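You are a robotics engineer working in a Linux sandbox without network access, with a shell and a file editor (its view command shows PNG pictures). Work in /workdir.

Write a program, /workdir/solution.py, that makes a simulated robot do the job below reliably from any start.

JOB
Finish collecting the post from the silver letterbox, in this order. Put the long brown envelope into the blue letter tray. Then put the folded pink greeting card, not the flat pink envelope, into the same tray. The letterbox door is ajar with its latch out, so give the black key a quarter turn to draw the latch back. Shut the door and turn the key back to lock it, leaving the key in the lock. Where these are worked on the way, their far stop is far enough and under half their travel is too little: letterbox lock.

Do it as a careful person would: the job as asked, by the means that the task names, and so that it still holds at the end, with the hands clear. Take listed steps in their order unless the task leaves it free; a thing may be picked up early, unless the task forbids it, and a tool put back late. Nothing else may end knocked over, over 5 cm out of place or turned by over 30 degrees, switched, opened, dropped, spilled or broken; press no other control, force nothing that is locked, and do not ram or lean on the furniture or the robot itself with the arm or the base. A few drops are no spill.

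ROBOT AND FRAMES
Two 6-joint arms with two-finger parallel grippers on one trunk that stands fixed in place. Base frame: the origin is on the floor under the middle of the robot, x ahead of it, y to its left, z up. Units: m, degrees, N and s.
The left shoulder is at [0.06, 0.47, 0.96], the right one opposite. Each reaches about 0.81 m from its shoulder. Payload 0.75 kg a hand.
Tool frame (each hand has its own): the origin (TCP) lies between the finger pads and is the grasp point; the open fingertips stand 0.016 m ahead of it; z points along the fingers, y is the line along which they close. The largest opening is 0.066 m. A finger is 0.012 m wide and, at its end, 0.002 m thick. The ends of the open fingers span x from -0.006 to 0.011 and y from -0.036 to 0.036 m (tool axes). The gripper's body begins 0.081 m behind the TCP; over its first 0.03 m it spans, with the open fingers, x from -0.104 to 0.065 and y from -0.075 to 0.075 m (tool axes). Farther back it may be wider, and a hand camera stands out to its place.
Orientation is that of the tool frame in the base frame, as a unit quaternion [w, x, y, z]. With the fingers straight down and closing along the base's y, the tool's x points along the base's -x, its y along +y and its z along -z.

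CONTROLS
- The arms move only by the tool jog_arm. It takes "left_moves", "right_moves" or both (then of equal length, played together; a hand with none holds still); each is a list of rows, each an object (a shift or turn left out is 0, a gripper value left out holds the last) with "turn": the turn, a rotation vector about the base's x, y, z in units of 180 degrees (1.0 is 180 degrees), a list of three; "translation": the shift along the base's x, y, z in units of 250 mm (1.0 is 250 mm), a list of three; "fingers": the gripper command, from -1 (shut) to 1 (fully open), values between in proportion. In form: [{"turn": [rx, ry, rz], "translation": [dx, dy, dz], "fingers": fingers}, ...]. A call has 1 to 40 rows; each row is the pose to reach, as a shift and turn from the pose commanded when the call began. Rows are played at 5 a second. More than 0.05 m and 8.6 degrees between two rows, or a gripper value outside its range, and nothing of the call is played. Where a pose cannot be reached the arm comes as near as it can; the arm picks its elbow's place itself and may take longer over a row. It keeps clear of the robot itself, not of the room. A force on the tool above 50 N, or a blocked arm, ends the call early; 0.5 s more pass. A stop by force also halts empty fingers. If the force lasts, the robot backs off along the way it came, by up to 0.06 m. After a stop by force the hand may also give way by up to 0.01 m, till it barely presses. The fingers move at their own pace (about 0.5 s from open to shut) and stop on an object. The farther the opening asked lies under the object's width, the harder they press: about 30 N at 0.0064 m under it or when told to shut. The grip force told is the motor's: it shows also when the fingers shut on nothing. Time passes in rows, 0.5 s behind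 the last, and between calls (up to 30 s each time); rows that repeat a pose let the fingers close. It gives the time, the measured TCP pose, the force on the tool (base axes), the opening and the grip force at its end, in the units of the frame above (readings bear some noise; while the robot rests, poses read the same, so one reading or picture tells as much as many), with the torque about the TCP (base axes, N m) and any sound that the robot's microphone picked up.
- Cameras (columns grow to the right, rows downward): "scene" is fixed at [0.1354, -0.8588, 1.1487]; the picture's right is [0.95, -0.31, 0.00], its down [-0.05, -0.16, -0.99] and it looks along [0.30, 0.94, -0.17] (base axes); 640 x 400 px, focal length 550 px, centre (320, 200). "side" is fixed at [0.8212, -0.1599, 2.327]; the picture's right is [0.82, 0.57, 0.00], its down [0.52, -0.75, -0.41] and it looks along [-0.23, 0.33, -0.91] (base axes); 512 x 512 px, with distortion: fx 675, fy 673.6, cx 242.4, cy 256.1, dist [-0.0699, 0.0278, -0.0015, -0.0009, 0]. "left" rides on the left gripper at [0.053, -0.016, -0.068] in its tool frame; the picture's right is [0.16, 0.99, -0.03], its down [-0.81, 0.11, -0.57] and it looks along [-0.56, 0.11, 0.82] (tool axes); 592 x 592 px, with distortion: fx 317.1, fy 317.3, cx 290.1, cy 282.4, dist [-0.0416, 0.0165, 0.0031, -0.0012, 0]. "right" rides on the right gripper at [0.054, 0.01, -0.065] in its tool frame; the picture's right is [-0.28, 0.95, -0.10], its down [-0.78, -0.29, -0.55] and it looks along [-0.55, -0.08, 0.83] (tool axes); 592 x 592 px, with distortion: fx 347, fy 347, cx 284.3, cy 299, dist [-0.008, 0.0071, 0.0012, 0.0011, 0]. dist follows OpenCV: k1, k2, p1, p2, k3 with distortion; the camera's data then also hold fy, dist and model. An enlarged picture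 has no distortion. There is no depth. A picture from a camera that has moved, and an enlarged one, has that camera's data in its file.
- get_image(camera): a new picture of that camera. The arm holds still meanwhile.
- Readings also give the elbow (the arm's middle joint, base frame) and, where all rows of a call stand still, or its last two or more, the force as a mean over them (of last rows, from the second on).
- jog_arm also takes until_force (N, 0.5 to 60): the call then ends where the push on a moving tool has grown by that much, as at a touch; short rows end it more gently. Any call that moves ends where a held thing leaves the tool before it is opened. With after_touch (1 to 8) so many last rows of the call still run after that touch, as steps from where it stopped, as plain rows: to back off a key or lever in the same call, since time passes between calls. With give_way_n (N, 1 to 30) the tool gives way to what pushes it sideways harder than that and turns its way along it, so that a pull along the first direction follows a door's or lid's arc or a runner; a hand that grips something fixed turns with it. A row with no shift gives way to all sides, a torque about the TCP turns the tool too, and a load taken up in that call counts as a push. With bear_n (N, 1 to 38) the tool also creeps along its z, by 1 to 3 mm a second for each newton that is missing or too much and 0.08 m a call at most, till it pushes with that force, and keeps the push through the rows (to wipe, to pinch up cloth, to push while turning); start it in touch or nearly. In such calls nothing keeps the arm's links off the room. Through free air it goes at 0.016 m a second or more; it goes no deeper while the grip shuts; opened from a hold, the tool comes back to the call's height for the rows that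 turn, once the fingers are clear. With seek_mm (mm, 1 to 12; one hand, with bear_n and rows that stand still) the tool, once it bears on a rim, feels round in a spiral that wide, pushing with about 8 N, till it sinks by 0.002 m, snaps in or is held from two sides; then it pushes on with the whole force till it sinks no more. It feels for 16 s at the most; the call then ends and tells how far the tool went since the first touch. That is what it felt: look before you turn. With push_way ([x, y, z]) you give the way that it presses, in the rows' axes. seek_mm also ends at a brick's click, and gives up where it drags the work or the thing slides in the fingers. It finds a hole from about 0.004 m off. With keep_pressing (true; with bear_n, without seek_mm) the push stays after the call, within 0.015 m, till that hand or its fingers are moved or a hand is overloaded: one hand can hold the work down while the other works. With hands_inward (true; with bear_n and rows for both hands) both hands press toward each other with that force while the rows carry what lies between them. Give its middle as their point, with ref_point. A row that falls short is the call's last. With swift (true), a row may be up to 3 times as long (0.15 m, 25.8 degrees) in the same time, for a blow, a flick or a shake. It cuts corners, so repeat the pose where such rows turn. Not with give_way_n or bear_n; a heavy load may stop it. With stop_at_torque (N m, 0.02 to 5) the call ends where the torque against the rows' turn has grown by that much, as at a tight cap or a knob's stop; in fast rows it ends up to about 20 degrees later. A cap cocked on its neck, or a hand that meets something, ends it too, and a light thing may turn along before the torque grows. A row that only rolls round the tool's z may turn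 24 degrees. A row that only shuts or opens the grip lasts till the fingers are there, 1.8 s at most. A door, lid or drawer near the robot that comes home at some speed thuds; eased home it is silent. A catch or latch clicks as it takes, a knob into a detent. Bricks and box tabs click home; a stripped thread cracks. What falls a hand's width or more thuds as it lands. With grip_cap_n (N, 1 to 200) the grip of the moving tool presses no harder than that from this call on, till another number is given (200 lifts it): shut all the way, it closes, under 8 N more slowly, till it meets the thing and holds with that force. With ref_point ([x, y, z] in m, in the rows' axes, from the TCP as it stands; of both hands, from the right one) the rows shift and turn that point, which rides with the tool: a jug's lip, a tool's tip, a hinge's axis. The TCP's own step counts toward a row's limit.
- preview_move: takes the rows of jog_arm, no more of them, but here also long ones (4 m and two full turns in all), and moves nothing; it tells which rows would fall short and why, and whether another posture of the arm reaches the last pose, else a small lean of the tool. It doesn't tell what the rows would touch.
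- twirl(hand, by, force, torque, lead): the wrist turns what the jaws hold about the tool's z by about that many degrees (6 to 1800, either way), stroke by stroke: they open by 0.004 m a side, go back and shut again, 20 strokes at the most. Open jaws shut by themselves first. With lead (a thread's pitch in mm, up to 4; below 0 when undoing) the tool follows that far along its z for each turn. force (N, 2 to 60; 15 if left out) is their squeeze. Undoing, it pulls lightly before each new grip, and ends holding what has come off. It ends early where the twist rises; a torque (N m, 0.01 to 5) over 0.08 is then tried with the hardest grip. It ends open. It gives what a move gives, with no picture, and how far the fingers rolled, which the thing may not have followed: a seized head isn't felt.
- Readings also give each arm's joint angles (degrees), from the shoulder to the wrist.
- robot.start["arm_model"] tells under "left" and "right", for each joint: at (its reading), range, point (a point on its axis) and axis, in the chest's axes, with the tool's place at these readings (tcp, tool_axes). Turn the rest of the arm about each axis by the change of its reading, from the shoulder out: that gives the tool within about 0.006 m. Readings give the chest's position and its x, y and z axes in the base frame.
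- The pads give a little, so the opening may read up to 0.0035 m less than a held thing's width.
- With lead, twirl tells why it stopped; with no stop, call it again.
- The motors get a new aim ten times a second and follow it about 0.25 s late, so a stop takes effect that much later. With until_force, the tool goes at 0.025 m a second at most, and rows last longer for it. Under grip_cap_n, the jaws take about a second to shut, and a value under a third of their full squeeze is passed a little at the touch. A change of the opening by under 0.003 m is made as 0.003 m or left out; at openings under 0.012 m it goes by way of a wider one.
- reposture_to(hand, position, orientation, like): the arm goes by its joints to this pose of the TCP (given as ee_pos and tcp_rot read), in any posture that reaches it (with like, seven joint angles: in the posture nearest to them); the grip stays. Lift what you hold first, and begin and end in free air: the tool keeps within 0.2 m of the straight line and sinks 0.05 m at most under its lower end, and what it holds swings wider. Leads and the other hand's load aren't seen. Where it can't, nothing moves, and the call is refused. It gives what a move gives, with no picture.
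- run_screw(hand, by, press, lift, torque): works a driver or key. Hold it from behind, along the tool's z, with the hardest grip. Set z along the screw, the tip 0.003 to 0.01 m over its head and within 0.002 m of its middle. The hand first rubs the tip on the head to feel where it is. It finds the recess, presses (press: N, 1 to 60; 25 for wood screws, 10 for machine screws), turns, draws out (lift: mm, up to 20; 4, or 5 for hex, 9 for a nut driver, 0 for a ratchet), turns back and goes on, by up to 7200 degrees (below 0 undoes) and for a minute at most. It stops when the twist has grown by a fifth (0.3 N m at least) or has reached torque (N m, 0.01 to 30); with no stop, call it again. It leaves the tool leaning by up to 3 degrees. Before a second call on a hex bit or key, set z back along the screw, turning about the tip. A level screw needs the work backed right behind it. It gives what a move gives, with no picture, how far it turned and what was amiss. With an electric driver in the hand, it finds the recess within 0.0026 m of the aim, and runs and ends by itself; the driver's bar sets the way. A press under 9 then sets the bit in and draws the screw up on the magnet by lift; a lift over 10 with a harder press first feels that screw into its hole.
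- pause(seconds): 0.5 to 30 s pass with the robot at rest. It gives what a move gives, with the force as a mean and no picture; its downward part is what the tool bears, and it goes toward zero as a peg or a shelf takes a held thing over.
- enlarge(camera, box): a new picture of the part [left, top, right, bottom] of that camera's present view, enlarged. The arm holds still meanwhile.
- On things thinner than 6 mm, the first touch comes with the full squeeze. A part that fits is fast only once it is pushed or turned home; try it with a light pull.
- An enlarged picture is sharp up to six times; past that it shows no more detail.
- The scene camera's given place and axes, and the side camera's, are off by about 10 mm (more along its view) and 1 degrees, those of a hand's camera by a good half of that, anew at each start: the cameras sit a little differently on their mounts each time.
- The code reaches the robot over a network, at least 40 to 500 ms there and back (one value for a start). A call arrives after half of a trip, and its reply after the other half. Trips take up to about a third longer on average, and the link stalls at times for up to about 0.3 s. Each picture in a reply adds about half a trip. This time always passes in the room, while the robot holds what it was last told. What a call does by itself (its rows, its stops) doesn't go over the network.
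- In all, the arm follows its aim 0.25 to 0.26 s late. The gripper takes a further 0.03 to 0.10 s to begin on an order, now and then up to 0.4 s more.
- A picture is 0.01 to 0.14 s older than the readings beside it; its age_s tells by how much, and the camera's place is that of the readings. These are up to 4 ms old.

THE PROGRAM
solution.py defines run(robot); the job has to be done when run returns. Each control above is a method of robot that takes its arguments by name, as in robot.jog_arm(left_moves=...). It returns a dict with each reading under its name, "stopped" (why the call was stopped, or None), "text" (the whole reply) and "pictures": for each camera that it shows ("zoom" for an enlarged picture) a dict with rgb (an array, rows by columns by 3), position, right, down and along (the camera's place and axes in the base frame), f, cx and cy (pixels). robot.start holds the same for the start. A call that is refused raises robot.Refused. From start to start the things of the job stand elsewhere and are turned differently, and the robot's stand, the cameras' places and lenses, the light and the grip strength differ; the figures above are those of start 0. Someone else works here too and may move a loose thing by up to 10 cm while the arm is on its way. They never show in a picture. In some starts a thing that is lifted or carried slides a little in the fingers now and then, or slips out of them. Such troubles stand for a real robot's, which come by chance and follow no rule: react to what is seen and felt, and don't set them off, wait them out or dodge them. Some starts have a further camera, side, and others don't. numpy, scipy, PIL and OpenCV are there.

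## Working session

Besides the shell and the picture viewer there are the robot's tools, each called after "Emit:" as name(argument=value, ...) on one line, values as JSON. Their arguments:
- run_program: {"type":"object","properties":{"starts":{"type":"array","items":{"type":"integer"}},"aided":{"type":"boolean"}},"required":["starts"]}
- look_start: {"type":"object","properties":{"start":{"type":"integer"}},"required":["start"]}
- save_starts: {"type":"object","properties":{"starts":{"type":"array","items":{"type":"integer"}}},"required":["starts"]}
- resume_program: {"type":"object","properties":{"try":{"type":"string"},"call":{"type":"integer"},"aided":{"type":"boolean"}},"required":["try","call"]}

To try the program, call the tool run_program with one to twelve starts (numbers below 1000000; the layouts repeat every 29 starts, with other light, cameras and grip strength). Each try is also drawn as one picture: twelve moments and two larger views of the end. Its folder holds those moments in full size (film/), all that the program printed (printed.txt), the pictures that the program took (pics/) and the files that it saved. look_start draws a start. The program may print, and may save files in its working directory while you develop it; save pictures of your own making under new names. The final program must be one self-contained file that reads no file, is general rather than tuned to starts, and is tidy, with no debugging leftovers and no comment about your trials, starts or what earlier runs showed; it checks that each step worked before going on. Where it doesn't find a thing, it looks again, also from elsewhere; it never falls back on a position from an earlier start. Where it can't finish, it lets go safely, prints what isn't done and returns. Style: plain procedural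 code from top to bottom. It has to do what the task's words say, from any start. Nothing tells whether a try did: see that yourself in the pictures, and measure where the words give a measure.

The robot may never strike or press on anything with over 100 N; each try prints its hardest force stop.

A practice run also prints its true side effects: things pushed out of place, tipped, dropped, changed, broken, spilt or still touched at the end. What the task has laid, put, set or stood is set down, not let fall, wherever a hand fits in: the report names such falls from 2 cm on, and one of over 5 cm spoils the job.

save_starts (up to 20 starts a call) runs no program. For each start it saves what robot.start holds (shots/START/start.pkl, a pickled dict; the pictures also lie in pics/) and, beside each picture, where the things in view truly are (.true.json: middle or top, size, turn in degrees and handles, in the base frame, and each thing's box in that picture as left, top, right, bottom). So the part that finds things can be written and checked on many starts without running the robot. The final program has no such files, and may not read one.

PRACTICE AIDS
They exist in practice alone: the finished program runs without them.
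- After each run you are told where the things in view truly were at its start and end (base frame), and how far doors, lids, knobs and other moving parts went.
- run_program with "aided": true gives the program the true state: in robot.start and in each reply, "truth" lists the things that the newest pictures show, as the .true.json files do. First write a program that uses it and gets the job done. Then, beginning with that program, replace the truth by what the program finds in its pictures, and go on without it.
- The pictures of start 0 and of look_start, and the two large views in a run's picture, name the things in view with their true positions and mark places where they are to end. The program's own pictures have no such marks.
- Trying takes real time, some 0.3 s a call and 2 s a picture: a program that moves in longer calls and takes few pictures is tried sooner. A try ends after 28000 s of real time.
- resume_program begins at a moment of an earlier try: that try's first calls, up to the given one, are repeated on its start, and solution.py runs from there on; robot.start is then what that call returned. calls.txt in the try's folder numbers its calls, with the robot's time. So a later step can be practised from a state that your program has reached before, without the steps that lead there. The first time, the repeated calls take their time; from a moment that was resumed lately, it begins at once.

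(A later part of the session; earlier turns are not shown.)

```bash
cd /workdir && cat src/p3_see.py src/p4_things.py
```

```text
# ---------------------------------------------------------------- what is believed
# One vector holds all unknowns, with a covariance; every good sighting improves it.

JOINT_DOUBT = (0.7, 0.7, 0.7, 2.2, 1.8, 2.4)  # offsets of an arm's joints
CAMERA_DOUBT = (0.01, 0.01, 0.015, 0.014, 0.014, 0.014)  # error of a fixed camera's pose
PLACE_DOUBT = (0.1, 0.1, 0.002, 30)  # a thing's x, y, nominal height over the desk, and heading
DOUBTS = {"room": (0.06, 0.06), "left": JOINT_DOUBT, "right": JOINT_DOUBT,
          "scene": CAMERA_DOUBT, "side": CAMERA_DOUBT, **dict.fromkeys([*SHAPES, "door"], PLACE_DOUBT)}
SLOT = {name: slice(end - len(DOUBTS[name]), end)
        for name, end in zip(DOUBTS, itertools.accumulate(map(len, DOUBTS.values())))}

belief = {"covariance": np.diag(np.concatenate(list(DOUBTS.values())) ** 2)}
belief["mean"] = np.pad([1.03, 0.71], (0, len(belief["covariance"]) - 2))  # scale and desk height first
scene = {}  # the scale, the desk's height and the poses of the things, as they are believed to be
mounts = {}  # each hand camera's pose in its tool frame
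casts = {}  # the colour in which each camera shows white
survey = []  # the first views of the whole workplace
open_views = {}  # a view from each hand with its fingers wide open


def place_of(name, values):
    scale, desk = values[SLOT["room"]]
    x, y, level, yaw = values[SLOT[name]]
    return shift(x, y, desk + scale * level) @ turn(Z, yaw)


def believe(values):
    belief["mean"] = values
    scene["scale"], scene["desk"] = values[SLOT["room"]]
    scene.update({name: place_of(name, values) for name in scene if name in SLOT})
    for hand in HANDS:
        set_offset(hand, values[SLOT[hand]])


def suppose(name, pose):
    """Forget where a thing was: it is now somewhere near pose."""
    slot, values, covariance = SLOT[name], belief["mean"].copy(), belief["covariance"]
    values[slot] = *pose[:2, 3], LEVELS.get(name, 0), heading(pose[:, 0])
    covariance[slot, :] = covariance[:, slot] = 0
    covariance[slot, slot] = np.diag(PLACE_DOUBT) ** 2
    scene[name] = pose
    believe(values)


def learn(sighting):
    """Improve the belief by a sighting. Returns False, and keeps it, if the two disagree."""
    view, name, match = sighting["view"], sighting["name"], sighting["match"]
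    distance = np.linalg.norm(sighting["pose"][:3, 3] - view["pose"][:3, 3])
    blur = np.hypot(0.3, 0.001 * view["lens"][0, 0] / distance)
    weights = 1 / np.hypot(5.5 * blur, 3 * edge_misses(view, sighting["pose"], match) ** 2)
    root = np.linalg.cholesky(belief["covariance"])
    wobble = np.repeat([0.002, 0.006], 3) * (1 if view["camera"] in HANDS else 0.2)

    def misses(steps):
        values = belief["mean"] + root @ steps[6:]
        moved = dict(view, pose=camera_pose(view, values) @ nudge(steps[:6] * wobble))
        resize = np.diag([values[0] / scene["scale"]] * 3 + [1])
        return np.r_[steps, weights * edge_misses(moved, place_of(name, values) @ resize, match)]

    fit = least_squares(misses, np.zeros(len(root) + 6), method="lm", max_nfev=600)
    note("chi%.0f" % (2 * fit.cost))
    if 2 * fit.cost > 35:
        return False
    belief["covariance"] = root @ inverse(fit.jac.T @ fit.jac)[6:, 6:] @ root.T
    believe(belief["mean"] + root @ fit.x[6:])
    return True


# ---------------------------------------------------------------- pictures

def make_view(picture, camera):
    """An undistorted picture with its camera's data."""
    rgb = np.ascontiguousarray(picture["rgb"], np.uint8)
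    lens = np.array([[picture["f"], 0, picture["cx"]],
                     [0, picture.get("fy", picture["f"]), picture["cy"]], [0, 0, 1]])
    bend = np.array(picture.get("dist", np.zeros(5)), float)
    maps = cv2.initUndistortRectifyMap(lens, bend, None, lens, rgb.shape[1::-1], cv2.CV_32FC1)
    given = shift(*picture["position"])
    axes = np.transpose([picture["right"], picture["down"], picture["along"]])
    given[:3, :3] = Rotation.from_matrix(axes).as_matrix()
    view = {"camera": camera, "lens": lens, "given": given,
            "rgb": cv2.remap(rgb, *maps, cv2.INTER_LINEAR, borderMode=cv2.BORDER_REPLICATE),
            "border": cv2.remap(np.ones(rgb.shape[:2], np.uint8), *maps, cv2.INTER_NEAREST) == 0}
    view["smooth"] = cv2.GaussianBlur(view["rgb"].astype(np.float32), (0, 0), 0.9)
    if camera in HANDS:
        view.update(read=arms[camera]["read"], opening=arms[camera]["opening"])
        mounts.setdefault(camera, inverse(tool_pose(camera, view["read"])) @ given)
    place_view(view)
    return view


def camera_pose(view, values):
    camera = view["camera"]
    if camera in HANDS:
        return tool_pose(camera, view["read"] + values[SLOT[camera]]) @ mounts[camera]
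    return view["given"] @ nudge(values[SLOT[camera]])


def place_view(view):
    """Put a view where its camera is believed to have been; blank out the robot's fingers and stand."""
    view["pose"] = camera_pose(view, belief["mean"])
    view["screened"] = view["border"].copy()
    if view["camera"] in HANDS:
        view["tool"] = view["pose"] @ inverse(mounts[view["camera"]])
        view["screened"] |= grow(silhouette(view, view["tool"], finger_parts(view["opening"], whole=True)), 4)
    view["blind"] = view["screened"] | silhouette(view, np.eye(4), [STAND_TOP, *ARM_FEET])


def take_view(robot, camera):
    return make_view(robot.get_image(camera=camera)["pictures"][camera], camera)


def project(view, points):
    seen = (points - view["pose"][:3, 3]) @ view["pose"][:3, :3]
    lens = view["lens"]
    return seen[..., :2] / np.maximum(seen[..., 2:], 0.004) * lens[[0, 1], [0, 1]] + lens[:2, 2]


def rays(view, pixels):
    pixels = np.atleast_2d(pixels)
    return np.c_[pixels, np.ones(len(pixels))] @ inverse(view["lens"]).T @ view["pose"][:3, :3].T


def sample(image, pixels, outside=0.0):
    """Image values at a two-dimensional array of pixel positions."""
    return cv2.remap(image.astype(np.float32, copy=False), np.clip(pixels, -9, 9999).astype(np.float32),
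                     None, cv2.INTER_LINEAR, borderValue=outside)


def brightness(view):
    return np.log(view["smooth"].max(axis=2) + 15)


def grow(mask, pixels):
    disc = cv2.getStructuringElement(cv2.MORPH_ELLIPSE, (2 * pixels + 1,) * 2)
    return cv2.dilate(mask.astype(np.uint8), disc) > 0


def blurred(image, weight, size):
    return cv2.GaussianBlur(image * weight, (0, 0), size) / (cv2.GaussianBlur(weight, (0, 0), size) + 1e-3)


def silhouette(view, pose, parts):
    mask = np.zeros(view["rgb"].shape[:2], np.uint8)
    for part in parts:
        ahead = apply(inverse(view["pose"]) @ pose, part)[:, 2] > -0.02
        if ahead.any():
            pixels = np.clip(project(view, apply(pose, part[ahead])), -20000, 20000)
            cv2.fillPoly(mask, [cv2.convexHull(np.round(pixels).astype(np.int32))], 1)
    return mask > 0


def outline(view, pose, parts, spacing):
    """Points of a shape that lie on its outline in the view, with the outward normals there."""
    points, normals, hulls = [], [], []
    for part in parts:
        pixels = project(view, apply(pose, part))
        hull = cv2.convexHull(pixels.astype(np.float32), returnPoints=False).ravel()
        after = np.roll(hull, -1)
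        edges = pixels[after] - pixels[hull]
        lengths = np.hypot(*edges.T) + 1e-9
        outward = edges[:, ::-1] * [1, -1] / lengths[:, None]
        hulls.append((outward, (outward * pixels[hull]).sum(axis=1)))
        counts = np.clip(lengths / spacing, 1, 150).astype(int)
        edge = np.repeat(range(len(hull)), counts)
        along = np.concatenate([(np.arange(count) + 0.5) / count for count in counts])[:, None]
        points.append(part[hull[edge]] * (1 - along) + part[after[edge]] * along)
        normals.append(outward[edge])
    points, normals = np.vstack(points), np.vstack(normals)
    beside = project(view, apply(pose, points)) + normals
    free = np.all([(beside @ outward.T > limits).any(axis=1) for outward, limits in hulls], axis=0)
    return points[free], normals[free]


def edge_misses(view, pose, match):
    """Pixels by which matched points miss their edges."""
    points, pixels, normals = match
    return ((project(view, apply(pose, points)) - pixels) * normals).sum(axis=1)


def soften(misses, knee=1.0):
    """Residuals whose squares grow only slowly for outliers."""
    return np.sign(misses) * knee * np.sqrt(np.log1p((misses / knee) ** 2))


def fit_pose(view, match, pose, knee, noise, prior=None, steps=5):
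    """Pose that best explains a match, for a thing that stands about upright.

    prior, if given, is the expected place and how far off its coordinates may be.
    """
    points, pixels, normals = match
    for _ in range(steps):
        placed = apply(pose, points)
        misses = edge_misses(view, pose, match)
        moved = project(view, placed + 1e-5 * np.eye(3)[:, None])
        slopes = (((moved - pixels) * normals).sum(axis=2) - misses).T / 1e-5
        weights = 1 / np.sqrt(1 + (misses / knee) ** 2) / noise
        rows = [np.c_[slopes, np.cross(placed - pose[:3, 3], slopes), misses] * weights[:, None],
                np.eye(6, 7) / np.array([[0.1], [0.1], [0.1], [0.5], [0.5], [0.5]]),
                np.array([[0, 0, 0, 0, 1, 0, pose[0, 2]], [0, 0, 0, -1, 0, 0, pose[1, 2]]]) / 0.04]
        if prior:
            rows.append(np.c_[np.eye(3, 6), pose[:3, 3] - prior[0]] / np.reshape(prior[1], (-1, 1)))
        rows = np.vstack(rows)
        change = -np.linalg.lstsq(rows[:, :6], rows[:, 6], rcond=None)[0]
        pose = shift(*pose[:3, 3]) @ nudge(change) @ shift(*-pose[:3, 3]) @ pose
    return pose


def calibrate_mount(views):
    """Find a hand camera's true place from the outline of its open fingers."""
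    view = dict(views[0], pose=np.eye(4))
    given = inverse(tool_pose(view["camera"], view["read"])) @ view["given"]
    light = np.sum([each["smooth"].max(axis=2) for each in views], axis=0)
    light /= np.percentile(light, 70)
    tips = finger_parts(view["opening"])
    spread = np.array([0.005, 0.005, 0.008, 0.008, 0.008, 0.008])

    def fingers_at(error):
        return inverse(given @ nudge(error * spread))

    def refine(error):
        for reach in (40, 24, 12, 6, 3, 1.5):
            points, normals = outline(view, fingers_at(error), tips, spacing=5)
            pixels = project(view, apply(fingers_at(error), points))
            useful = (points[:, 2] > -0.015) & (sample(view["border"], pixels[None], 1.0)[0] == 0)
            points, normals, across = points[useful], normals[useful], normals[useful, None]
            line = pixels[useful, None] + np.arange(-reach, reach + 0.1, 0.25)[:, None] * across
            rise = sample(light, line + across) - sample(light, line - across)
            match = points, line[range(len(line)), rise.argmax(axis=1)], normals
            weight = np.clip(rise.max(axis=1) / 0.25, 0, 1)
            error = least_squares(lambda e: np.r_[
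                weight * soften(edge_misses(view, fingers_at(e), match), reach / 3), 0.7 * e], error).x
        return np.minimum(4 * weight, 1).mean() - 0.004 * error @ error, error

    seeds = itertools.product((-1.4, 0, 1.4), (-1.4, 0, 1.4), (-2, 0, 2))
    _, error = max((refine(np.r_[seed, 0, 0, 0]) for seed in seeds), key=lambda fit: fit[0])
    mounts[view["camera"]] = given @ nudge(error * spread)
    note("mount", round(_, 2))


# ---------------------------------------------------------------- the door

def print_template():
    rows = [[PRINT_SHADES.index(cell) for cell in row[1:-1]] for row in DOOR_PRINT.strip().split("\n")]
    return cv2.resize(np.float32(rows) / 12.5, None, fx=2, fy=2, interpolation=cv2.INTER_CUBIC)


def print_points(cells):
    """Door-frame points of template pixels (column, row)."""
    across, down = np.moveaxis((cells + 0.5) * PRINT_CELL / 2, -1, 0)
    return scene["scale"] * np.stack([0 * across, PRINT_LEFT - across, PRINT_TOP - down], axis=-1)


def flatten_door(view, door, size, margin):
    """The door's ink as seen from straight ahead, and where it can be seen."""
    width, height = size[1] + 2 * margin, size[0] + 2 * margin
    cells = np.stack(np.meshgrid(np.arange(3 * width), np.arange(3 * height)), axis=-1)
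    pixels = project(view, apply(door, print_points((cells - 1) / 3 - margin)))
    key = scene["scale"] * box_corners((-0.027, -0.013, -0.012), (0, 0.013, 0.012))
    hidden = view["blind"] | silhouette(view, door, [key])
    blue = cv2.resize(sample(view["rgb"][..., 2], pixels), (width, height), interpolation=cv2.INTER_AREA)
    seen = cv2.resize(sample(hidden, pixels, 1.0), (width, height), interpolation=cv2.INTER_AREA) == 0
    white = cv2.morphologyEx(cv2.blur(blue, (3, 3)) * seen, cv2.MORPH_DILATE, np.ones((37, 37)))
    white = blurred(white, np.float32(seen), 8)
    return np.float32(np.clip(1 - blue / (white + 1), 0, 1) * seen), seen


def detail(image, weight, size):
    """An image's detail of about that size, with its contrast evened out against glare."""
    band = blurred(image, weight, size) - blurred(image, weight, 3 if size <= 1 else 8)
    return band * weight / np.sqrt(blurred(band**2, weight, 7) + 0.015**2)


def match_door(view, door, margin):
    """Match the door's print near a guessed pose. Returns the match and its correlation."""
    template = print_template()
    ink, seen = flatten_door(view, door, template.shape, margin)
    blur = 2.0 if margin > 20 else 1.0
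    wanted, found = detail(template, np.ones_like(template), 0.8 * blur), detail(ink, np.float32(seen), blur)
    corner = cv2.minMaxLoc(cv2.matchTemplate(found, wanted, cv2.TM_CCORR))[3]
    warp = np.float32([[1, 0, corner[0]], [0, 1, corner[1]], [0, 0, 1]])
    try:
        if margin > 20:
            quality, warp[:2] = cv2.findTransformECC(wanted, found, warp[:2].copy(), cv2.MOTION_AFFINE,
                                                     (3, 40, 1e-4), np.uint8(seen), 1)
        else:
            quality, warp = cv2.findTransformECC(wanted, found, warp, cv2.MOTION_HOMOGRAPHY,
                                                 (3, 60, 1e-5), np.uint8(seen), 1)
    except cv2.error:
        return None, 0.0
    cells = 6.0 * np.argwhere(cv2.blur(template, (5, 5))[::6, ::6] > 0.12)[:, ::-1]
    moved = cv2.perspectiveTransform(cells[None], warp)
    visible = sample(seen, moved)[0] > 0.9
    if visible.sum() < 25:
        return None, 0.0
    pixels = project(view, apply(door, print_points(moved[0, visible] - margin)))
    points = print_points(cells[visible])
    return (points.repeat(2, axis=0), pixels.repeat(2, axis=0), np.tile(np.eye(2), (len(points), 1))), quality


def find_door(view, door):
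    """The door's pose, its match and the quality of that match, starting from a guess."""
    for margin in (40, 22, 22, 4, 4):
        match, quality = match_door(view, door, margin)
        if match is None:
            break
        door = fit_pose(view, match, door, knee=50.0, noise=6.0 if margin > 20 else 1.5)
    return door, match, quality



# ---------------------------------------------------------------- envelope, tray and card

# Middle of the hue, its range to either side, and the least saturation.
COLOURS = {"envelope": (36, 9, 0.33), "tray": (223, 16, 0.27),
           "card": (342, 17, 0.24), "fallen card": (342, 17, 0.24)}


def parts_of(name):
    return [scene["scale"] * part for part in SHAPES[name]]


def calibrate_colours(views):
    """Find a camera's colour cast from what is bright and nearly grey, leaving out the beige floor."""
    greys = np.vstack([view["smooth"][::4, ::4].reshape(-1, 3) + 1 for view in views])
    greys = greys[greys.sum(axis=1) >= np.median(greys.sum(axis=1))]
    greys /= greys.mean(axis=1, keepdims=True)
    tint = np.ptp(greys, axis=1)
    greys = greys[tint <= max(0.35, np.percentile(tint, 20))]
    warmth = greys[:, 0] - greys[:, 2]
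    casts[views[0]["camera"]] = np.median(greys[warmth < np.percentile(warmth, 15) + 0.14], axis=0)


def true_colours(view):
    """Hue, saturation and value, with the cast of light and camera taken out."""
    return np.moveaxis(cv2.cvtColor(np.float32(view["smooth"] / casts[view["camera"]]), cv2.COLOR_RGB2HSV), 2, 0)


def colour_mask(view, name, shaded=False):
    hue, saturation, value = true_colours(view)
    middle, spread, least = COLOURS[name]
    mask = (np.abs(wrap(hue - middle)) < spread) & (saturation > least) & (saturation * value > 5)
    if name == "envelope" and not shaded:
        mask &= value > 0.8 * np.percentile(value, 75)
    mask = cv2.morphologyEx(np.uint8(mask & ~view["blind"]), cv2.MORPH_OPEN, np.ones((3, 3)))
    return cv2.morphologyEx(mask, cv2.MORPH_CLOSE, np.ones((5, 5)))


def patches(view, mask):
    """The largest patches of a mask, each as its middle and its free edge pixels."""
    contours = cv2.findContours(mask, cv2.RETR_EXTERNAL, cv2.CHAIN_APPROX_NONE)[0]
    found = []
    for contour in sorted(contours, key=cv2.contourArea, reverse=True)[:3]:
        moments = cv2.moments(contour)
        if moments["m00"] < 80:
            break
        rim = contour[:, 0].astype(float)
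        along = np.roll(rim, -3, axis=0) - np.roll(rim, 3, axis=0)
        across = (along[:, ::-1] * [-1, 1] / (np.hypot(*along.T)[:, None] + 1e-9))[:, None]
        lines = rim[:, None] + np.arange(-1.5, 2.6, 0.25)[:, None] * across
        contrast = sample(view["smooth"], lines + across) - sample(view["smooth"], lines - across)
        edge = lines[range(len(rim)), np.linalg.norm(contrast, axis=2).argmax(axis=1)]
        edge = edge[sample(view["blind"], lines + across, 1.0).max(axis=1) == 0]
        if len(edge) > 30:
            found.append((np.array([moments["m10"], moments["m01"]]) / moments["m00"], edge))
    return found


def match_outline(view, name, pose, edge):
    """Pair a hundred or so edge pixels with the nearest points on a thing's outline."""
    points, normals = outline(view, pose, parts_of(name), 2 + len(edge) / 150)
    pixels = edge[::len(edge) // 120 + 1]
    nearest = cdist(pixels, project(view, apply(pose, points))).argmin(axis=1)
    return points[nearest], pixels, normals[nearest]


def outline_support(view, name, pose, edge, tolerance):
    """The share of a thing's outline that is in view, and how well it agrees with the edge there."""
    points, _ = outline(view, pose, parts_of(name), tolerance)
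    pixels = project(view, apply(pose, points))
    visible = sample(view["blind"], pixels[None], 1.0)[0] == 0
    near = cdist(pixels[visible], edge[::2]) < tolerance
    return visible.mean(), near.any(axis=1).sum() / (visible.sum() + 1) * np.sqrt(near.any(axis=0).mean())


def fit_shape(view, name, edge, poses, prior, coarse):
    """Fit a thing's shape to edge pixels from several poses and return the best as a sighting."""
    size = np.ptp(edge, axis=0).max()
    fine = 1 + size / 300
    for knees, keep in ((coarse, 4), ((0.04, 0.03, 0.02, 0.01, 0, 0), 1)):
        for knee in np.maximum(np.array(knees) * size, 0.7 * fine):
            poses = [fit_pose(view, match_outline(view, name, pose, edge), pose, knee, 3 * knee, prior, 2)
                     for pose in poses]
        found = []
        for pose in poses:
            seen, agreement = outline_support(view, name, pose, edge, max(knee / 2, 2 * fine))
            agreement -= 0.01 * np.sum(((pose[:3, 3] - prior[0]) / prior[1]) ** 2)
            found.append({"pose": pose, "agreement": agreement, "score": agreement * seen**0.3})
        found.sort(key=lambda each: -each["score"])
        poses = [each["pose"] for each in found[:keep]]
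    return dict(found[0], view=view, name=name, match=match_outline(view, name, poses[0], edge))


def sightings(view, name, height, doubt, shaded=False):
    """Fit a thing's shape to each patch of its colour; it stands at height, give or take doubt."""
    middle_height = np.vstack(parts_of(name))[:, 2].mean()
    yaws = range(0, 180, 45) if name == "envelope" else range(0, 360, 45 if name == "tray" else 30)
    found = []
    for middle, edge in patches(view, colour_mask(view, name, shaded)):
        eye, ray = view["pose"][:3, 3], rays(view, middle)[0]
        depth = (height + middle_height - eye[2]) / min(ray[2], -1e-3)
        place = eye + ray * np.clip(depth, 0.08, 1.7) - [0, 0, middle_height]
        found.append(fit_shape(view, name, edge, [shift(*place) @ turn(Z, yaw) for yaw in yaws],
                               ([*place[:2], height], [1, 1, doubt]), (0.2, 0.1, 0.06)))
    return found


def track(view, name, pose):
    """The sighting of a thing close to where it is expected, or None."""
    mask = colour_mask(view, name, shaded=True)
    labels = cv2.connectedComponents(mask)[1]
    mask = mask * np.isin(labels, labels[grow(silhouette(view, pose, parts_of(name)), 10)])
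    edges = [edge for _, edge in patches(view, mask)]
    if not edges:
        return None
    seeds = [shift(*offset) @ pose for offset in 0.02 * np.vstack([np.zeros(3), np.eye(3), -np.eye(3)])]
    return fit_shape(view, name, np.vstack(edges), seeds, (pose[:3, 3], 0.025), (0.08, 0.06))


def consensus(found):
    """The sightings, best first, that agree on the place which has the most support."""
    def agree(a, b):
        reach = sum(np.linalg.norm(each["pose"][:3, 3] - each["view"]["pose"][:3, 3]) for each in (a, b))
        return a["name"] == b["name"] and np.linalg.norm(a["pose"][:3, 3] - b["pose"][:3, 3]) < 0.04 + 0.08 * reach

    found = [a for a in found if a["score"] > 0.55
             and min(np.linalg.norm(a["pose"][:3, 3] - SHOULDER[hand]) for hand in HANDS) < 1.0]
    groups = [[b for b in found if agree(a, b)] for a in found]
    group = max(groups, key=lambda group: sum(b["score"] ** 2 for b in group), default=[])
    return sorted(group, key=lambda a: -a["score"] - 0.1 * sum(
        b["score"] * (a["pose"][:3, 0] @ b["pose"][:3, 0] > 0.95) for b in group))
```

```bash
cd /workdir && cat src/p5_plan.py
```

```text
# ---------------------------------------------------------------- planning

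# Balls (x, y, z, radius) that cover the wrist and the gripper's body, in the tool frame.
GRIPPER_BALLS = np.array(
    [(0, 0, -0.2, 0.036), (0, 0, -0.16, 0.034), (0, 0, -0.118, 0.038), (-0.083, 0, -0.103, 0.032),
     (0.05, 0, -0.074, 0.022), (-0.004, 0.036, -0.06, 0.024), (-0.004, -0.036, -0.06, 0.024)]
    + [(x, y, -0.09, 0.016) for x in (-0.021, 0.021) for y in (-0.063, 0.063)])
FOREARM_BALLS = np.array([(0, 0, z, 0.032) for z in np.linspace(0, 0.25, 6)])
FINGER_BALLS = np.array([(0.002, y, z, radius) for y in (-0.024, 0.024) for z, radius in ((0.011, 0.006), (-0.02, 0.014))])
TIP_BALL = (0, 0, 0, 0.035)
JOINT_COMFORT = np.array([15, 12, 28, 25, 18, 20])
RELAY_COST, PUSH_COST, IMPOSSIBLE = 3.0, 1.5, 100.0
SLIDE = 0.035  # a bent sheet slides on about this far as it is let go
KEY_READY = 0.04  # from this far back the hand has its last look at the key
KEY_PLAY = 17  # the key turns this far before the lock follows

# The key's twist, where its bow is to lie from the TCP and, once felt, how far it pries the fingers.
key = {"twist": 0, "aside": 0.0, "ahead": 0.01}


def combinations(*choices):
    """For each range of choices, its value in every combination of them."""
    return np.transpose(list(itertools.product(*choices)))


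def block(pose, low, high):
    return pose @ shift(*np.add(low, high) / 2), np.subtract(high, low) / 2


def obstacles(hand, door=None, without=()):
    """Blocks that the arm has to keep clear of, but for the things named."""
    size = scene["scale"]
    blocks = {"robot": [block(np.eye(4), (-0.24, -0.6, 0.775), (0.18, 0.6, 0.833)),
                        block(np.eye(4), (-0.26, -0.07, 0.8), (-0.12, 0.07, 1.6)),
                        block(shift(*SHOULDER[hand]), (-0.075, -0.075, -0.13), (0.075, 0.075, 0.03)),
                        block(shift(*SHOULDER[OTHER[hand]]), (-0.15, -0.1, -0.13), (0.3, 0.1, 0.55))],
              "desk": [block(shift(z=scene["desk"]), (-2, -2, -1), (2, 2, 0))]}
    if "box" in scene:
        blocks["box"] = [block(scene["box"], -size * BOX_HALF, size * BOX_HALF),
                         block(scene["door"] if door is None else door, *size * DOOR_EXTENT)]
        blocks["wall"] = [block(scene["box"], (0.25, -2, -1), (1, 2, 2))]
    for name in SHAPES.keys() & scene.keys():
        parts = parts_of(name) if name == "tray" else [np.vstack(parts_of(name))]
        blocks[name] = [block(scene[name], part.min(axis=0), part.max(axis=0)) for part in parts]
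    return [each for name, group in blocks.items() if name not in without for each in group]


def gaps(poses, balls, blocks):
    """For each pose, the least distance between the balls that it carries and the blocks."""
    points = balls[:, :3] @ np.swapaxes(poses[..., :3, :3], -1, -2) + poses[..., None, :3, 3]
    least = np.full(poses.shape[:-2], 1.0)
    for pose, half in blocks:
        beyond = np.abs(apply(inverse(pose), points)) - half
        distance = np.linalg.norm(np.maximum(beyond, 0), axis=-1) + np.minimum(beyond.max(axis=-1), 0)
        least = np.minimum(least, (distance - balls[:, 3]).min(axis=-1))
    return least


def arm_gaps(hand, joints, blocks):
    _, forearm, tool = link_poses(hand, joints)
    return np.minimum(gaps(forearm, FOREARM_BALLS, blocks), gaps(tool, GRIPPER_BALLS, blocks))


def strain(margin, comfortable):
    """A cost that is nil for a comfortable margin and rises steeply once none is left."""
    lack = np.maximum(0, 1 - margin / comfortable)
    return lack**2 + IMPOSSIBLE * lack * (lack > 1)


def rate(hand, poses, blocks, extra=0.0):
    """Costs and joint angles for sequences of tool poses; lack of room in or around the arm costs."""
    joints = np.array([joints_for(hand, poses, bend) for bend in (1, -1)])
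    readings = joints - arms[hand]["offset"]
    margins = np.minimum(readings - JOINT_LOW, JOINT_HIGH - readings).min(axis=2)
    jumps = np.abs(np.diff(joints, axis=2)).max(axis=(2, 3), initial=0)
    costs = extra + strain(margins, JOINT_COMFORT).sum(axis=2) + strain(110 - jumps, 60)
    costs += strain(np.abs(joints[..., 4]).min(axis=2) - 8, 22)
    able = joints[costs < IMPOSSIBLE]
    back_of_desk = [block(scene["box"], (0.03, -1, -1), (1, 1, 0.07))]
    room = arm_gaps(hand, able, blocks).min(axis=1)
    costs[costs < IMPOSSIBLE] += (3 * strain(room, 0.05) + 6 * strain(room, 0.018)
                                  + np.clip(0.5 - arm_gaps(hand, able, back_of_desk).min(axis=1) / 0.12, 0, 1))
    return costs.min(axis=0), joints[costs.argmin(axis=0), range(len(poses))]


def route(hand, goal, load, without):
    """The shortest way to a posture that stays high and clear; load is balls in the hand."""
    start, routes, detours = arms[hand]["joints"], [], []
    for part, shoulder, elbow in itertools.product((0, 0.3), (0, -12, -25, -40, -60), (0, -20, -45, 20)):
        vias = np.array([[1 - part, part], [part, 1 - part]]) @ [start, goal] + [0, shoulder, elbow, 0, 0, 0]
        routes.append([start, *np.clip(vias, JOINT_LOW, JOINT_HIGH), goal])
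        detours.append(np.hypot(shoulder, elbow) * (1 - part) / 150)
    routes = np.array(routes)
    joints = np.concatenate([np.linspace(routes[:, i], routes[:, i + 1], 15, axis=1) for i in range(3)], axis=1)
    tools, costs = tool_pose(hand, joints), np.array(detours)
    balls = np.array([TIP_BALL, *load])
    low_air = [block(shift(z=scene["desk"]), (-2, -2, -1), (2, 2, 0.2))]
    for blocks, weight in ((obstacles(hand, without=without), 10), (low_air, 0.3)):
        gap = np.minimum(arm_gaps(hand, joints, blocks), gaps(tools, balls, blocks))
        lack = np.maximum(0, 1 - gap / 0.08) ** 2
        costs += weight * (lack.max(axis=1) + lack.mean(axis=1))
    return routes[costs.argmin(), 1:]


def travel(robot, hand, goal, load=(), without=(), opening=None):
    """Go to a posture, planning anew if the arm halts on the way. Returns whether it arrived."""
    for _ in range(3):
        if follow(robot, hand, route(hand, goal, load, without), 0.02 if len(load) else 0.035, opening):
            return True
        if arms[hand]["slipped"]:
            break
    return False


def viewpoint(view, points, posture, load=(), without=(), eye=None):
    """A posture near the given one from which a hand, screened as in its view, sees the points."""
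    hand = view["camera"]
    blocks = obstacles(hand, without=without)
    free = cv2.distanceTransform(np.pad(np.uint8(~view["screened"]), 1), cv2.DIST_L2, 3)
    best, chance = posture, np.random.default_rng(0)
    for spread in (30, 30, 20, 10, 5):
        joints = np.clip([best, *chance.normal(best, spread, (800, 6))], JOINT_LOW + 5, JOINT_HIGH - 5)
        tools = tool_pose(hand, joints)
        back = view["tool"] @ inverse(tools)
        pixels = project(view, points @ np.swapaxes(back[:, :3, :3], 1, 2) + back[:, None, :3, 3])
        room = np.minimum(arm_gaps(hand, joints, blocks), gaps(tools, np.array([TIP_BALL, *load]), blocks))
        costs = np.linalg.norm(joints - posture, axis=1) / 200 - 3 * np.minimum(sample(free, pixels) / 35, 1).mean(axis=1)
        costs += strain(room - 0.02, 0.04) + strain(np.sign(posture[4]) * joints[:, 4] - 12, 15)
        if eye is not None:
            costs += np.linalg.norm((tools @ mounts[hand])[:, :3, 3] - eye, axis=1) ** 2 / 0.02
        best = joints[costs.argmin()]
    return best


def pinch(yaw, pitch, roll):
    """Tool pose that has the pads at the origin."""
    return pointing(yaw, pitch, roll) @ shift(*-PADS)


def sheet_size(name):
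    sizes = {"envelope": (ENVELOPE_LENGTH, ENVELOPE_WIDTH), "card": (CARD_HEIGHT, CARD_WIDTH),
             "fallen card": (CARD_WIDTH, CARD_HEIGHT)}
    return scene["scale"] * np.array(sizes[name])


# A grip consists of the tool poses, in the thing's frame, for looking, getting ready, pinching and
# lifting; the held edge in the tool frame (x runs along the sheet, z is up once it lies); and a cost.

def edge_grips(name):
    """Ways to take the envelope by an end that juts out, or the fallen card by its raised edge."""
    length, width = sheet_size(name)
    if name == "envelope":
        edges, tilts = turn(Z, [-90, 90]) @ shift(-length / 2), [4]
    else:
        edges, tilts = [shift(-length / 2) @ turn(Y, -2 * CARD_SPREAD) @ shift(length) @ turn(Z, 180)], [4, 20, 35]
    for edge, tilt, yaw, roll in itertools.product(edges, tilts, range(-120, 121, 15), (-90, 90)):
        hold = edge @ shift(0.014, (0.016 - width / 2) * np.clip(yaw / 75, -1, 1)) @ turn(Z, yaw)
        grasp = hold @ pinch(0, tilt, roll)
        poses = [hold @ pinch(0, 32, roll) @ shift(z=-0.1), grasp @ shift(z=-0.045), grasp,
                 shift(z=0.07) @ grasp @ shift(z=-0.02)]
        yield poses, inverse(hold @ pinch(0, 0, roll)) @ edge, (yaw / 90) ** 2 + (tilt / 25) ** 2


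def card_grips():
    """Ways to take the card by the free upper corner of one leaf."""
    length, width = sheet_size("card")
    fold = shift(-width * np.cos(np.radians(CARD_SPREAD)) / 2, 0, length)
    for side, lean, tilt, roll in itertools.product((-1, 1), range(-25, 76, 25), range(-30, 31, 15), (-90, 90)):
        upper, lower = (fold @ turn(Z, leaf * CARD_SPREAD) @ shift(width / 2) @ turn(Z, 90 * side) @ turn(Y, 90)
                        for leaf in (side, -side))
        hold = upper @ shift(0.018, side * (0.021 - width / 2)) @ turn(Z, side * lean)
        grasp = hold @ pinch(0, tilt, roll)
        poses = [shift(z=0.03) @ grasp @ shift(z=-0.11), grasp @ shift(z=-0.055), grasp, shift(z=0.1) @ grasp]
        yield poses, inverse(hold @ pinch(0, 0, roll)) @ lower, (lean / 90) ** 2 + 0.4 * (lean < 0) + abs(tilt) / 15


def grips_for(name):
    """The poses, held edges and costs of all grips on a thing, as three arrays."""
    grips = card_grips() if name == "card" else edge_grips(name)
    return [np.array(column) for column in zip(*grips)]


def load_balls(name, sheet):
    """Balls that cover a held thing, in the tool frame."""
    length, width = sheet_size(name)
    points = [(x * length, y * width, 0) for x in (0, 0.5, 1) for y in (-0.5, 0.5)]
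    return np.c_[apply(sheet, points), np.full(len(points), 0.01)]


def rate_grips(hand, name, poses, extra):
    blocks = obstacles(hand, without=(name,))
    room = gaps(poses[:, 2], FINGER_BALLS, blocks)
    return rate(hand, poses, blocks, extra + strain(room, 0.01))


def plan_laying(hand, name, grip):
    """The best way to lay a held thing in the tray, far edge first."""
    length, width = sheet_size(name)
    sheet = grips_for(name)[1][grip]
    x, y, yaw, bend, back = combinations(
        np.linspace(-0.06, 0.06, 5), (-0.03, 0, 0.03), range(0, 360, 15), (0, 0.5, 1), (0, 0.1))
    places = shift(x, y, 0.004) @ turn(Z, yaw)
    reach = np.abs(places[:, :2, 3]) + np.abs(places[:, :2, :2]) @ [length / 2, width / 2]
    room = (scene["scale"] * np.array([TRAY_LENGTH, TRAY_WIDTH]) / 2 - reach).min(axis=1) - 0.01
    places, bend, back, room = (each[room > 0] for each in (places, bend, back, room))
    far = scene["tray"] @ places @ shift(length / 2)
    off_centre = np.linalg.norm((places @ shift(SLIDE))[:, :2, 3], axis=1)
    hanging = shift(-back, 0, 0.12) @ turn(Y, 40 + 200 * back) @ shift(-length)
    lying = shift((0.1 * bend - 0.94) * length, 0, 0.012 + (0.19 + 0.1 * bend) * length) @ turn(Y, 36 + 34 * bend)
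    if name == "fallen card":  # it doesn't bend between its fold and its edge
        lying = turn(Y, 34 + 24 * bend) @ shift(-length)
    poses = np.stack([far @ hanging, far @ turn(Y, 40) @ shift(-length), far @ lying], axis=1) @ inverse(sheet)
    around = obstacles(hand, without=(name, "tray", "desk"))
    descent = np.linspace(poses[:, 0], poses[:, 1], 4, axis=1)
    extra = 2 * strain(room, 0.04) + (off_centre / 0.11) ** 2 + (bend - 0.4) ** 2 + 3 * back
    extra += strain(gaps(descent, load_balls(name, sheet), around).min(axis=1), 0.04)
    blocks = obstacles(hand, without=(name,))
    extra += 15 * strain(gaps(poses[:, 2], FINGER_BALLS, blocks) + 0.015, 0.04)
    costs, joints = rate(hand, poses, blocks, extra)
    best = costs.argmin()
    rest = apply(far[best], [-length, 0, 0.025]) - (far @ lying)[best, :3, 3]
    return {"cost": costs[best], "poses": poses[best], "joints": joints[best], "rest": rest * (name == "envelope")}


def clutter(places):
    """For each place on the desk, 0 if a view has shown it to be bare, rising to 1 if none has."""
    disc = np.vstack([ring(radius, 10) for radius in np.linspace(0, 0.065, 14)])
    shares = []
    for view in survey:
        place_view(view)
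        edges = cv2.morphologyEx(np.log(view["smooth"] + 15), cv2.MORPH_GRADIENT, np.ones((5, 5))).max(axis=2) > 0.15
        shares.append(sample(edges | view["blind"], project(view, places[:, None, :3, 3] + disc), 1.0).mean(axis=1))
    return np.minimum(np.min(shares, axis=0) / 0.04, 1)


def relay_places(name):
    """Where a thing can be set down again, with costs: the envelope on the letterbox, the card on the desk."""
    if name == "envelope":
        x, y, yaw = combinations((-0.018, -0.005), np.linspace(-0.06, 0.06, 5), range(0, 360, 15))
        return scene["box"] @ shift(x, y, scene["scale"] * BOX_HALF[2]) @ turn(Z, yaw), 20 * np.abs(x)
    x, y, yaw = combinations((-0.32, -0.28, -0.24), np.linspace(-0.25, 0.25, 11), range(0, 360, 30))
    places = scene["box"] @ shift(*scene["scale"] * np.array([x, y, 0 * x - BOX_HALF[2]])) @ turn(Z, yaw)
    balls = np.array([(0, 0, height, 0.09) for height in (0.03, 0.1)])
    taken = gaps(places, balls, obstacles("left", without=(name, "desk"))) < 0
    return places, 4 * clutter(places) + IMPOSSIBLE * taken


def plan_relay(hand, name, grip):
    """The best way to set a held thing down where a hand can take it anew and bring it to the tray."""
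    poses, _, costs = grips_for(name)
    places, risks = relay_places(name)
    setting, _ = rate_grips(hand, name, places[:, None] @ poses[grip], risks + 3 * costs[grip])
    near, plans = np.argsort(setting)[:90], []
    for taker in HANDS:
        taking, _ = rate_grips(taker, name, (places[near, None, None] @ poses).reshape(-1, 4, 4, 4),
                               np.tile(costs, len(near)))
        totals = setting[near, None] + taking.reshape(len(near), -1)
        total, onward = cheapest(totals.min(axis=0), lambda grip: plan_laying(taker, name, grip)["cost"], 12)
        plans.append({"cost": RELAY_COST + total, "place": places[near[totals[:, onward].argmin()]]})
    return min(plans, key=lambda plan: plan["cost"])


def cheapest(costs, further_cost, most=20):
    """The least sum of a known cost and a further one that is slow to find, with its index."""
    best = (np.inf, 0)
    for index in np.argsort(costs)[:most]:
        if costs[index] > min(best[0] - 0.3, IMPOSSIBLE):
            break
        best = min(best, (costs[index] + further_cost(index), index))
    return best


def plan_picking(name):
    """The hand and grip that best take a thing and can then bring it to the tray."""
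    poses, _, extra = grips_for(name)
    plans = []
    for plan_next, most in ((plan_laying, 12), (plan_relay, 2)):
        for hand in HANDS:
            costs, joints = rate_grips(hand, name, scene[name] @ poses, extra)
            total, grip = cheapest(costs, lambda grip: plan_next(hand, name, grip)["cost"], most)
            plans.append({"cost": total, "hand": hand, "grip": grip, "joints": joints[grip]})
        best = min(plans, key=lambda plan: plan["cost"])
        if best["cost"] < RELAY_COST + 1:
            break
    return best


def swung(door, degrees):
    """The door's pose after it has been swung towards shut."""
    hinge = scene["scale"] * DOOR_HINGE
    return door @ shift(*hinge) @ turn(Z, degrees) @ shift(*-hinge)


def key_pose(door, twist, lean, back=0.0, lag=0.0):
    """Tool pose on the key's bow, which lags behind the hand's twist while it pries the fingers open.

    lean is along the bow and across it, each with the bow level and upright.
    """
    along, across = (np.interp(twist - lag, (0, 90), ends) for ends in lean)
    bow = door @ shift(*scene["scale"] * KEY_BOW) @ turn(X, twist - lag)
    return bow @ pointing(along, across, lag - 90) @ shift(key["aside"], 0, -key["ahead"] - back)


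def best_of_hands(poses, door, extra):
    """The hand that best follows one of several sequences of poses, with the index of that one."""
    plans = []
    for hand in HANDS:
        costs, joints = rate(hand, np.array(poses), obstacles(hand, door), np.array(extra))
        plans.append({"cost": costs.min(), "hand": hand, "index": costs.argmin(), "joints": joints[costs.argmin()]})
    return min(plans, key=lambda plan: plan["cost"])


def plan_stroke(door, swing, twist, goal):
    """The best way to take the key as it stands, swing the door by it and turn it to or towards a goal."""
    options, poses, extra, stiff = [], [], [], 1 + key.get("pry", 0) / 40
    for along, pivot, across, short in itertools.product(
            (0, -6, 6, -12, 12, -20, 20), (0, -10, 10), ((0, 0), (3, 0), (3, 3), (3, -3), (6, 6)), (0, 20, 45, 60, 75)):
        lean, reach = ((along, along + pivot), across), goal - np.sign(goal - twist) * short
        if not short or abs(reach - twist) > KEY_PLAY + key.get("pry", 0) + 20:
            options.append({"lean": lean, "reach": reach})
            ready = key_pose(door, twist, lean, KEY_READY)
            poses.append([shift(z=0.05) @ ready, ready]
                         + [key_pose(swung(door, swing), each, lean) for each in np.linspace(twist, reach, 5)])
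            extra.append(np.sum(np.square([stiff * along / 20, pivot / 7, across[0] / 3, across[1] / 4, stiff * short / 33])))
    plan = best_of_hands(poses, swung(door, swing), extra)
    return dict(plan, swing=swing, **options[plan["index"]])


def plan_push(door, swing):
    """The best way to swing the door by pushing it with the fingertips."""
    yaw, pitch, roll = combinations((-30, 0, 30), (10, 25, 40, 55), (-90, 0, 90, 180))
    grips = shift(*scene["scale"] * PUSH_SPOT) @ pinch(yaw, pitch, roll)
    way = np.array([door @ shift(-0.05, 0, 0.03), door @ shift(-0.03), swung(door, swing)])
    plan = best_of_hands(way @ grips[:, None], swung(door, swing), (yaw**2 + pitch**2) / 2000)
    return dict(plan, swing=swing, grip=grips[plan["index"]])
```

```bash
cd /workdir && cat src/p6_post.py
```

```text
# ---------------------------------------------------------------- finding things

def lookout(hand, inward=0):
    """Posture with the hand high up and looking down, turned that far towards the other arm."""
    waist = turn(Z, -inward if hand == "left" else inward)
    return joints_for(hand, shift(*SHOULDER[hand]) @ waist @ shift(0.25, 0, 0.28) @ pointing(0, 82, 0), 1)


def overlooking(hand, place):
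    return np.r_[heading(place - SHOULDER[hand]), lookout(hand)[1:]]


def park(robot, hand):
    if np.abs(arms[hand]["joints"] - lookout(hand)).max() > 5:
        travel(robot, hand, lookout(hand))


def fixed_views(robot):
    return [take_view(robot, camera) for camera in robot.start["pictures"] if camera not in HANDS]


def get_ready(robot):
    """Raise both arms, survey the workplace and calibrate the cameras."""
    take_readings(robot.start)
    believe(belief["mean"])
    for hand in HANDS:
        survey.append(make_view(robot.start["pictures"][hand], hand))
        reset_aim(robot, hand)
        for inward in (50, 0):
            raised = np.r_[arms[hand]["joints"][0], lookout(hand)[1:]]
            follow(robot, hand, [raised, lookout(hand, inward)], opening=FULL_OPENING)
            survey.append(take_view(robot, hand))
        calibrate_mount(survey[-3:])
        open_views[hand] = survey[-1]
    survey.extend(fixed_views(robot))
    for camera in robot.start["pictures"]:
        calibrate_colours([view for view in survey if view["camera"] == camera])


def view_of_place(robot, place, aside=0.0):
    """A view down on a place from the nearer hand."""
    hand = min(HANDS, key=lambda hand: np.linalg.norm(place - SHOULDER[hand]))
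    facing = shift(*place) @ turn(Z, heading(place - SHOULDER[hand]))
    eye = apply(facing, [-0.1, aside, 1.27 - place[2]])
    posture = viewpoint(open_views[hand], apply(facing, ring(0.17)), overlooking(hand, place), eye=eye)
    park(robot, OTHER[hand])
    travel(robot, hand, posture, opening=FULL_OPENING)
    return take_view(robot, hand)


def find(robot, names, views, place=None):
    """Find a thing that has one of several shapes: in the views, near a place, or all around.

    Returns the name of its shape, or None.
    """
    doubt = max(0.015, np.sqrt(belief["covariance"][1, 1]))
    sweep = list(itertools.product((50, 0, -45, -90, 80), HANDS))
    found, visited = [], []
    for _ in range(16):
        for view, name in itertools.product(views, names):
            place_view(view)
            found += sightings(view, name, scene["desk"] + scene["scale"] * LEVELS.get(name, 0), doubt)
        group = consensus(found)
        note("group", [(each["name"][0], each["view"]["camera"][:2], round(each["score"], 2)) for each in group])
        if len(group) > 1 and group[0]["score"] > 0.82:
            break
        place = group[0]["pose"][:3, 3] if group else place
        visits = 3 if place is None else sum(np.linalg.norm(place - each) < 0.15 for each in visited)
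        if visits < (3 if group else 1):
            visited.append(place)
            views = [view_of_place(robot, place, (0, 0.2, -0.2)[visits])]
        elif sweep:
            inward, hand = sweep.pop(0)
            travel(robot, hand, lookout(hand, inward), opening=FULL_OPENING)
            views = [take_view(robot, hand)]
        else:
            break
    for name in names:
        scene.pop(name, None)
    if not group or group[0]["score"] < 0.7:
        return None
    name = group[0]["name"]
    suppose(name, group[0]["pose"])
    for each in group:
        alike = track(each["view"], name, shift(*each["pose"][:3, 3]) @ turn(Z, heading(scene[name][:, 0])))
        if alike and alike["score"] > 0.85 * group[0]["score"]:
            learn(alike)
    return name


def place_letterbox():
    """Guess where the letterbox and its door are from the envelope that lies on it."""
    flipped = 180 * (scene["envelope"][0, 0] < 0)
    scene["box"] = scene["envelope"] @ turn(Z, flipped) @ shift(*scene["scale"] * BOX_UNDER_ENVELOPE)
    shut = scene["box"] @ shift(*scene["scale"] * (BOX_HINGE - DOOR_HINGE))
    suppose("door", swung(shut, -AJAR))


def blank_out(view, name):
    """The view with whatever has a thing's colour counted as hiding what is behind it."""
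    hidden = grow(colour_mask(view, name, shaded=True), 5)
    return dict(view, screened=view["screened"] | hidden, blind=view["blind"] | hidden)


def observe(view, name):
    """Learn a thing's place from a view, be it where it was expected or not. Returns if it is seen."""
    tracked = track(view, name, scene[name])
    note("track", name, tracked and (round(tracked["agreement"], 2), round(tracked["score"], 2), six(scene[name], tracked["pose"])))
    if tracked and tracked["agreement"] > 0.6 and learn(tracked):
        return True
    found = sightings(view, name, scene[name][2, 3], 0.015, shaded=True) + [tracked] * bool(tracked)
    best = max(found, key=lambda each: each["score"], default=None)
    note("look", name, best and (round(best["score"], 2), six(scene[name], best["pose"])))
    if best is None or best["score"] < 0.78:
        return False
    suppose(name, best["pose"])
    return learn(best)


def landmarks(name):
    """Points along a thing's edges."""
    edges = [np.linspace(part, np.roll(part, 1, axis=0), 3, endpoint=False) for part in parts_of(name)]
    return apply(scene[name], np.concatenate(edges, axis=1).reshape(-1, 3))


def near(pose, other, distance, degrees):
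    move, spin = difference(pose, other)
    return np.linalg.norm(move) < distance and np.linalg.norm(spin) < degrees


# ---------------------------------------------------------------- the post

def shows_at_pads(view, name, tool):
    """Whether a thing's colour shows just ahead of the fingertips of a tool pose."""
    ahead = silhouette(view, tool, [box_corners((-0.03, -0.015, 0.005), (0.02, 0.015, 0.08))])
    note("shows", int(colour_mask(view, name, shaded=True)[ahead].sum()))
    return colour_mask(view, name, shaded=True)[ahead].sum() > 200


def pick(robot, name, plan):
    """Look at a thing from ever closer, pinch it and lift it. Returns whether it is held."""
    hand, expected, poses = plan["hand"], scene[name], grips_for(name)[0][plan["grip"]]
    park(robot, OTHER[hand])
    overview = viewpoint(open_views[hand], landmarks(name), plan["joints"][0])
    if not (travel(robot, hand, overview, opening=FULL_OPENING)
            and observe(take_view(robot, hand), name) and near(scene[name], expected, 0.03, 15)
            and follow(robot, hand, straight_path(hand, plan["joints"][0], scene[name] @ poses[0])[-1:])):
        return False
    view = take_view(robot, hand)
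    if not ((observe(view, name) or shows_at_pads(view, name, scene[name] @ poses[2]))
            and near(scene[name], expected, 0.04, 20)):
        return False
    look, ready, pinching, lifted = scene[name] @ poses
    if glide(robot, hand, ready, opening=0.042) and settle(robot, hand, ready, 0.004):
        settle(robot, hand, pinching, 0.003)
        set_opening(robot, hand, 0.0)
        if name != "envelope":  # the stiff card is squeezed out of a hard pinch
            set_opening(robot, hand, 0.0, GENTLE_SQUEEZE)
        glide(robot, hand, lifted)
        if arms[hand]["slipped"]:
            return False
        if near(arms[hand]["pose"], lifted, 0.045, 20) and shows_at_pads(take_view(robot, hand), name, arms[hand]["pose"]):
            return True
        glide(robot, hand, shift(z=0.004) @ pinching, 0.008)
        set_opening(robot, hand, 0.03)
    glide(robot, hand, [ready, look])
    return False


def set_down(robot, hand, name, grip, place):
    """Set a held thing down as it stood before, but at that place.

    The card would buckle if it were pressed down, so it slides the last bit between loose fingers.
    """
    poses, sheets, _ = grips_for(name)
    look, ready, pinching, _ = shift(z=0.002) @ place @ poses[grip]
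    above = rate_grips(hand, name, place @ poses[[grip]], 0.0)[1][0, 3]
    if travel(robot, hand, above, load_balls(name, sheets[grip]), (name,)):
        settle(robot, hand, shift(z=0.033) @ pinching, 0.004)
        if not arms[hand]["slipped"]:
            glide(robot, hand, shift(z=0.01) @ pinching, 0.006)
            glide(robot, hand, pinching, 0.002, opening=0.006)
            set_opening(robot, hand, 0.03)
            glide(robot, hand, [ready, look])


def deliver(robot, name, hand, grip):
    """Lay a held thing in the tray, or else set it down for a better grip. Returns whether it was laid."""
    load = load_balls(name, grips_for(name)[1][grip])
    sure = False
    for _ in range(5):
        plan, expected = plan_laying(hand, name, grip), scene["tray"]
        note("lay", round(plan["cost"], 1))
        relay = plan_relay(hand, name, grip) if plan["cost"] > RELAY_COST + 1 else plan
        if relay["cost"] < min(plan["cost"] - 1, IMPOSSIBLE):
            set_down(robot, hand, name, grip, relay["place"])
            return False
        if plan["cost"] >= IMPOSSIBLE or not travel(robot, hand, plan["joints"][0], load, (name,)):
            break
        view = blank_out(take_view(robot, hand), name)
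        if observe(blank_out(view, "envelope"), "tray") or sure:
            if near(scene["tray"], expected, 0.02, 6):
                return lay(robot, hand, scene["tray"] @ inverse(expected) @ plan["poses"], plan["rest"])
        elif travel(robot, hand, viewpoint(view, landmarks("tray"), plan["joints"][0], load, (name,)), load, (name,)):
            observe(blank_out(take_view(robot, hand), name), "tray")
            sure = True
        else:
            break
    if not arms[hand]["slipped"]:
        set_down(robot, hand, name, grip, scene[name])
    return False


def lay(robot, hand, poses, rest):
    """Lower a held thing into the tray, let go and rise again. Returns whether it was let go there."""
    hover, _, lying = poses
    for way in (poses, lying):
        if glide(robot, hand, way) or arms[hand]["slipped"]:
            break
    lower = shift(*np.outer(rest, np.linspace(0, 1, 8))) @ lying
    part = rate(hand, lower[:, None], obstacles(hand), np.linspace(4, 0, 8))[0].argmin()
    note("sink", part)
    if part and rest.any():
        glide(robot, hand, lower[part], 0.006, opening=0.007)
    set_opening(robot, hand, 0.04)
    clear = arms[hand]["pose"] @ shift(z=-0.04)
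    glide(robot, hand, [clear, shift(z=0.08) @ clear, hover])
    return True


def lies_in_tray(robot, name):
    """Whether a thing's colour is seen to lie within the tray."""
    for aside in (0, 0.15):
        view = view_of_place(robot, scene["tray"][:3, 3], aside)
        observe(view, "tray")
        place_view(view)
        tray = grow(silhouette(view, scene["tray"], [np.vstack(parts_of("tray"))]), 8) & ~view["blind"]
        floor = silhouette(view, scene["tray"], parts_of("tray")[-1:])
        labels = cv2.connectedComponents(colour_mask(view, name, shaded=True))[1]
        patch = (labels > 0) & np.isin(labels, labels[floor])
        note("in tray", round(patch[tray].mean(), 2), round((patch & tray).sum() / (patch.sum() + 1), 2))
        if (patch & tray).sum() > max(0.03 * tray.sum(), 0.7 * patch.sum()):
            return True
    return False


def put_in_tray(robot, names):
    """Bring a thing, in whichever of its shapes it is found, into the tray. Returns whether it is there."""
    name = next(name for name in names if name in scene)
    for _ in range(7):
        plan, place = plan_picking(name), scene[name][:3, 3]
        note("pick", name, plan["hand"], plan["grip"], round(plan["cost"], 1))
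        if plan["cost"] < IMPOSSIBLE and pick(robot, name, plan):
            laid = deliver(robot, name, plan["hand"], plan["grip"])
            place = np.r_[arms[plan["hand"]]["pose"][:2, 3], place[2]]
            del scene[name]
            if laid and lies_in_tray(robot, name):
                return True
        name = find(robot, names, [view_of_place(robot, place, -0.1)] + fixed_views(robot), place)
        if name is None or near(shift(*scene[name][:3, 3]), shift(*scene["tray"][:3, 3]), 0.14, 1):
            return lies_in_tray(robot, names[0])
    return False
```

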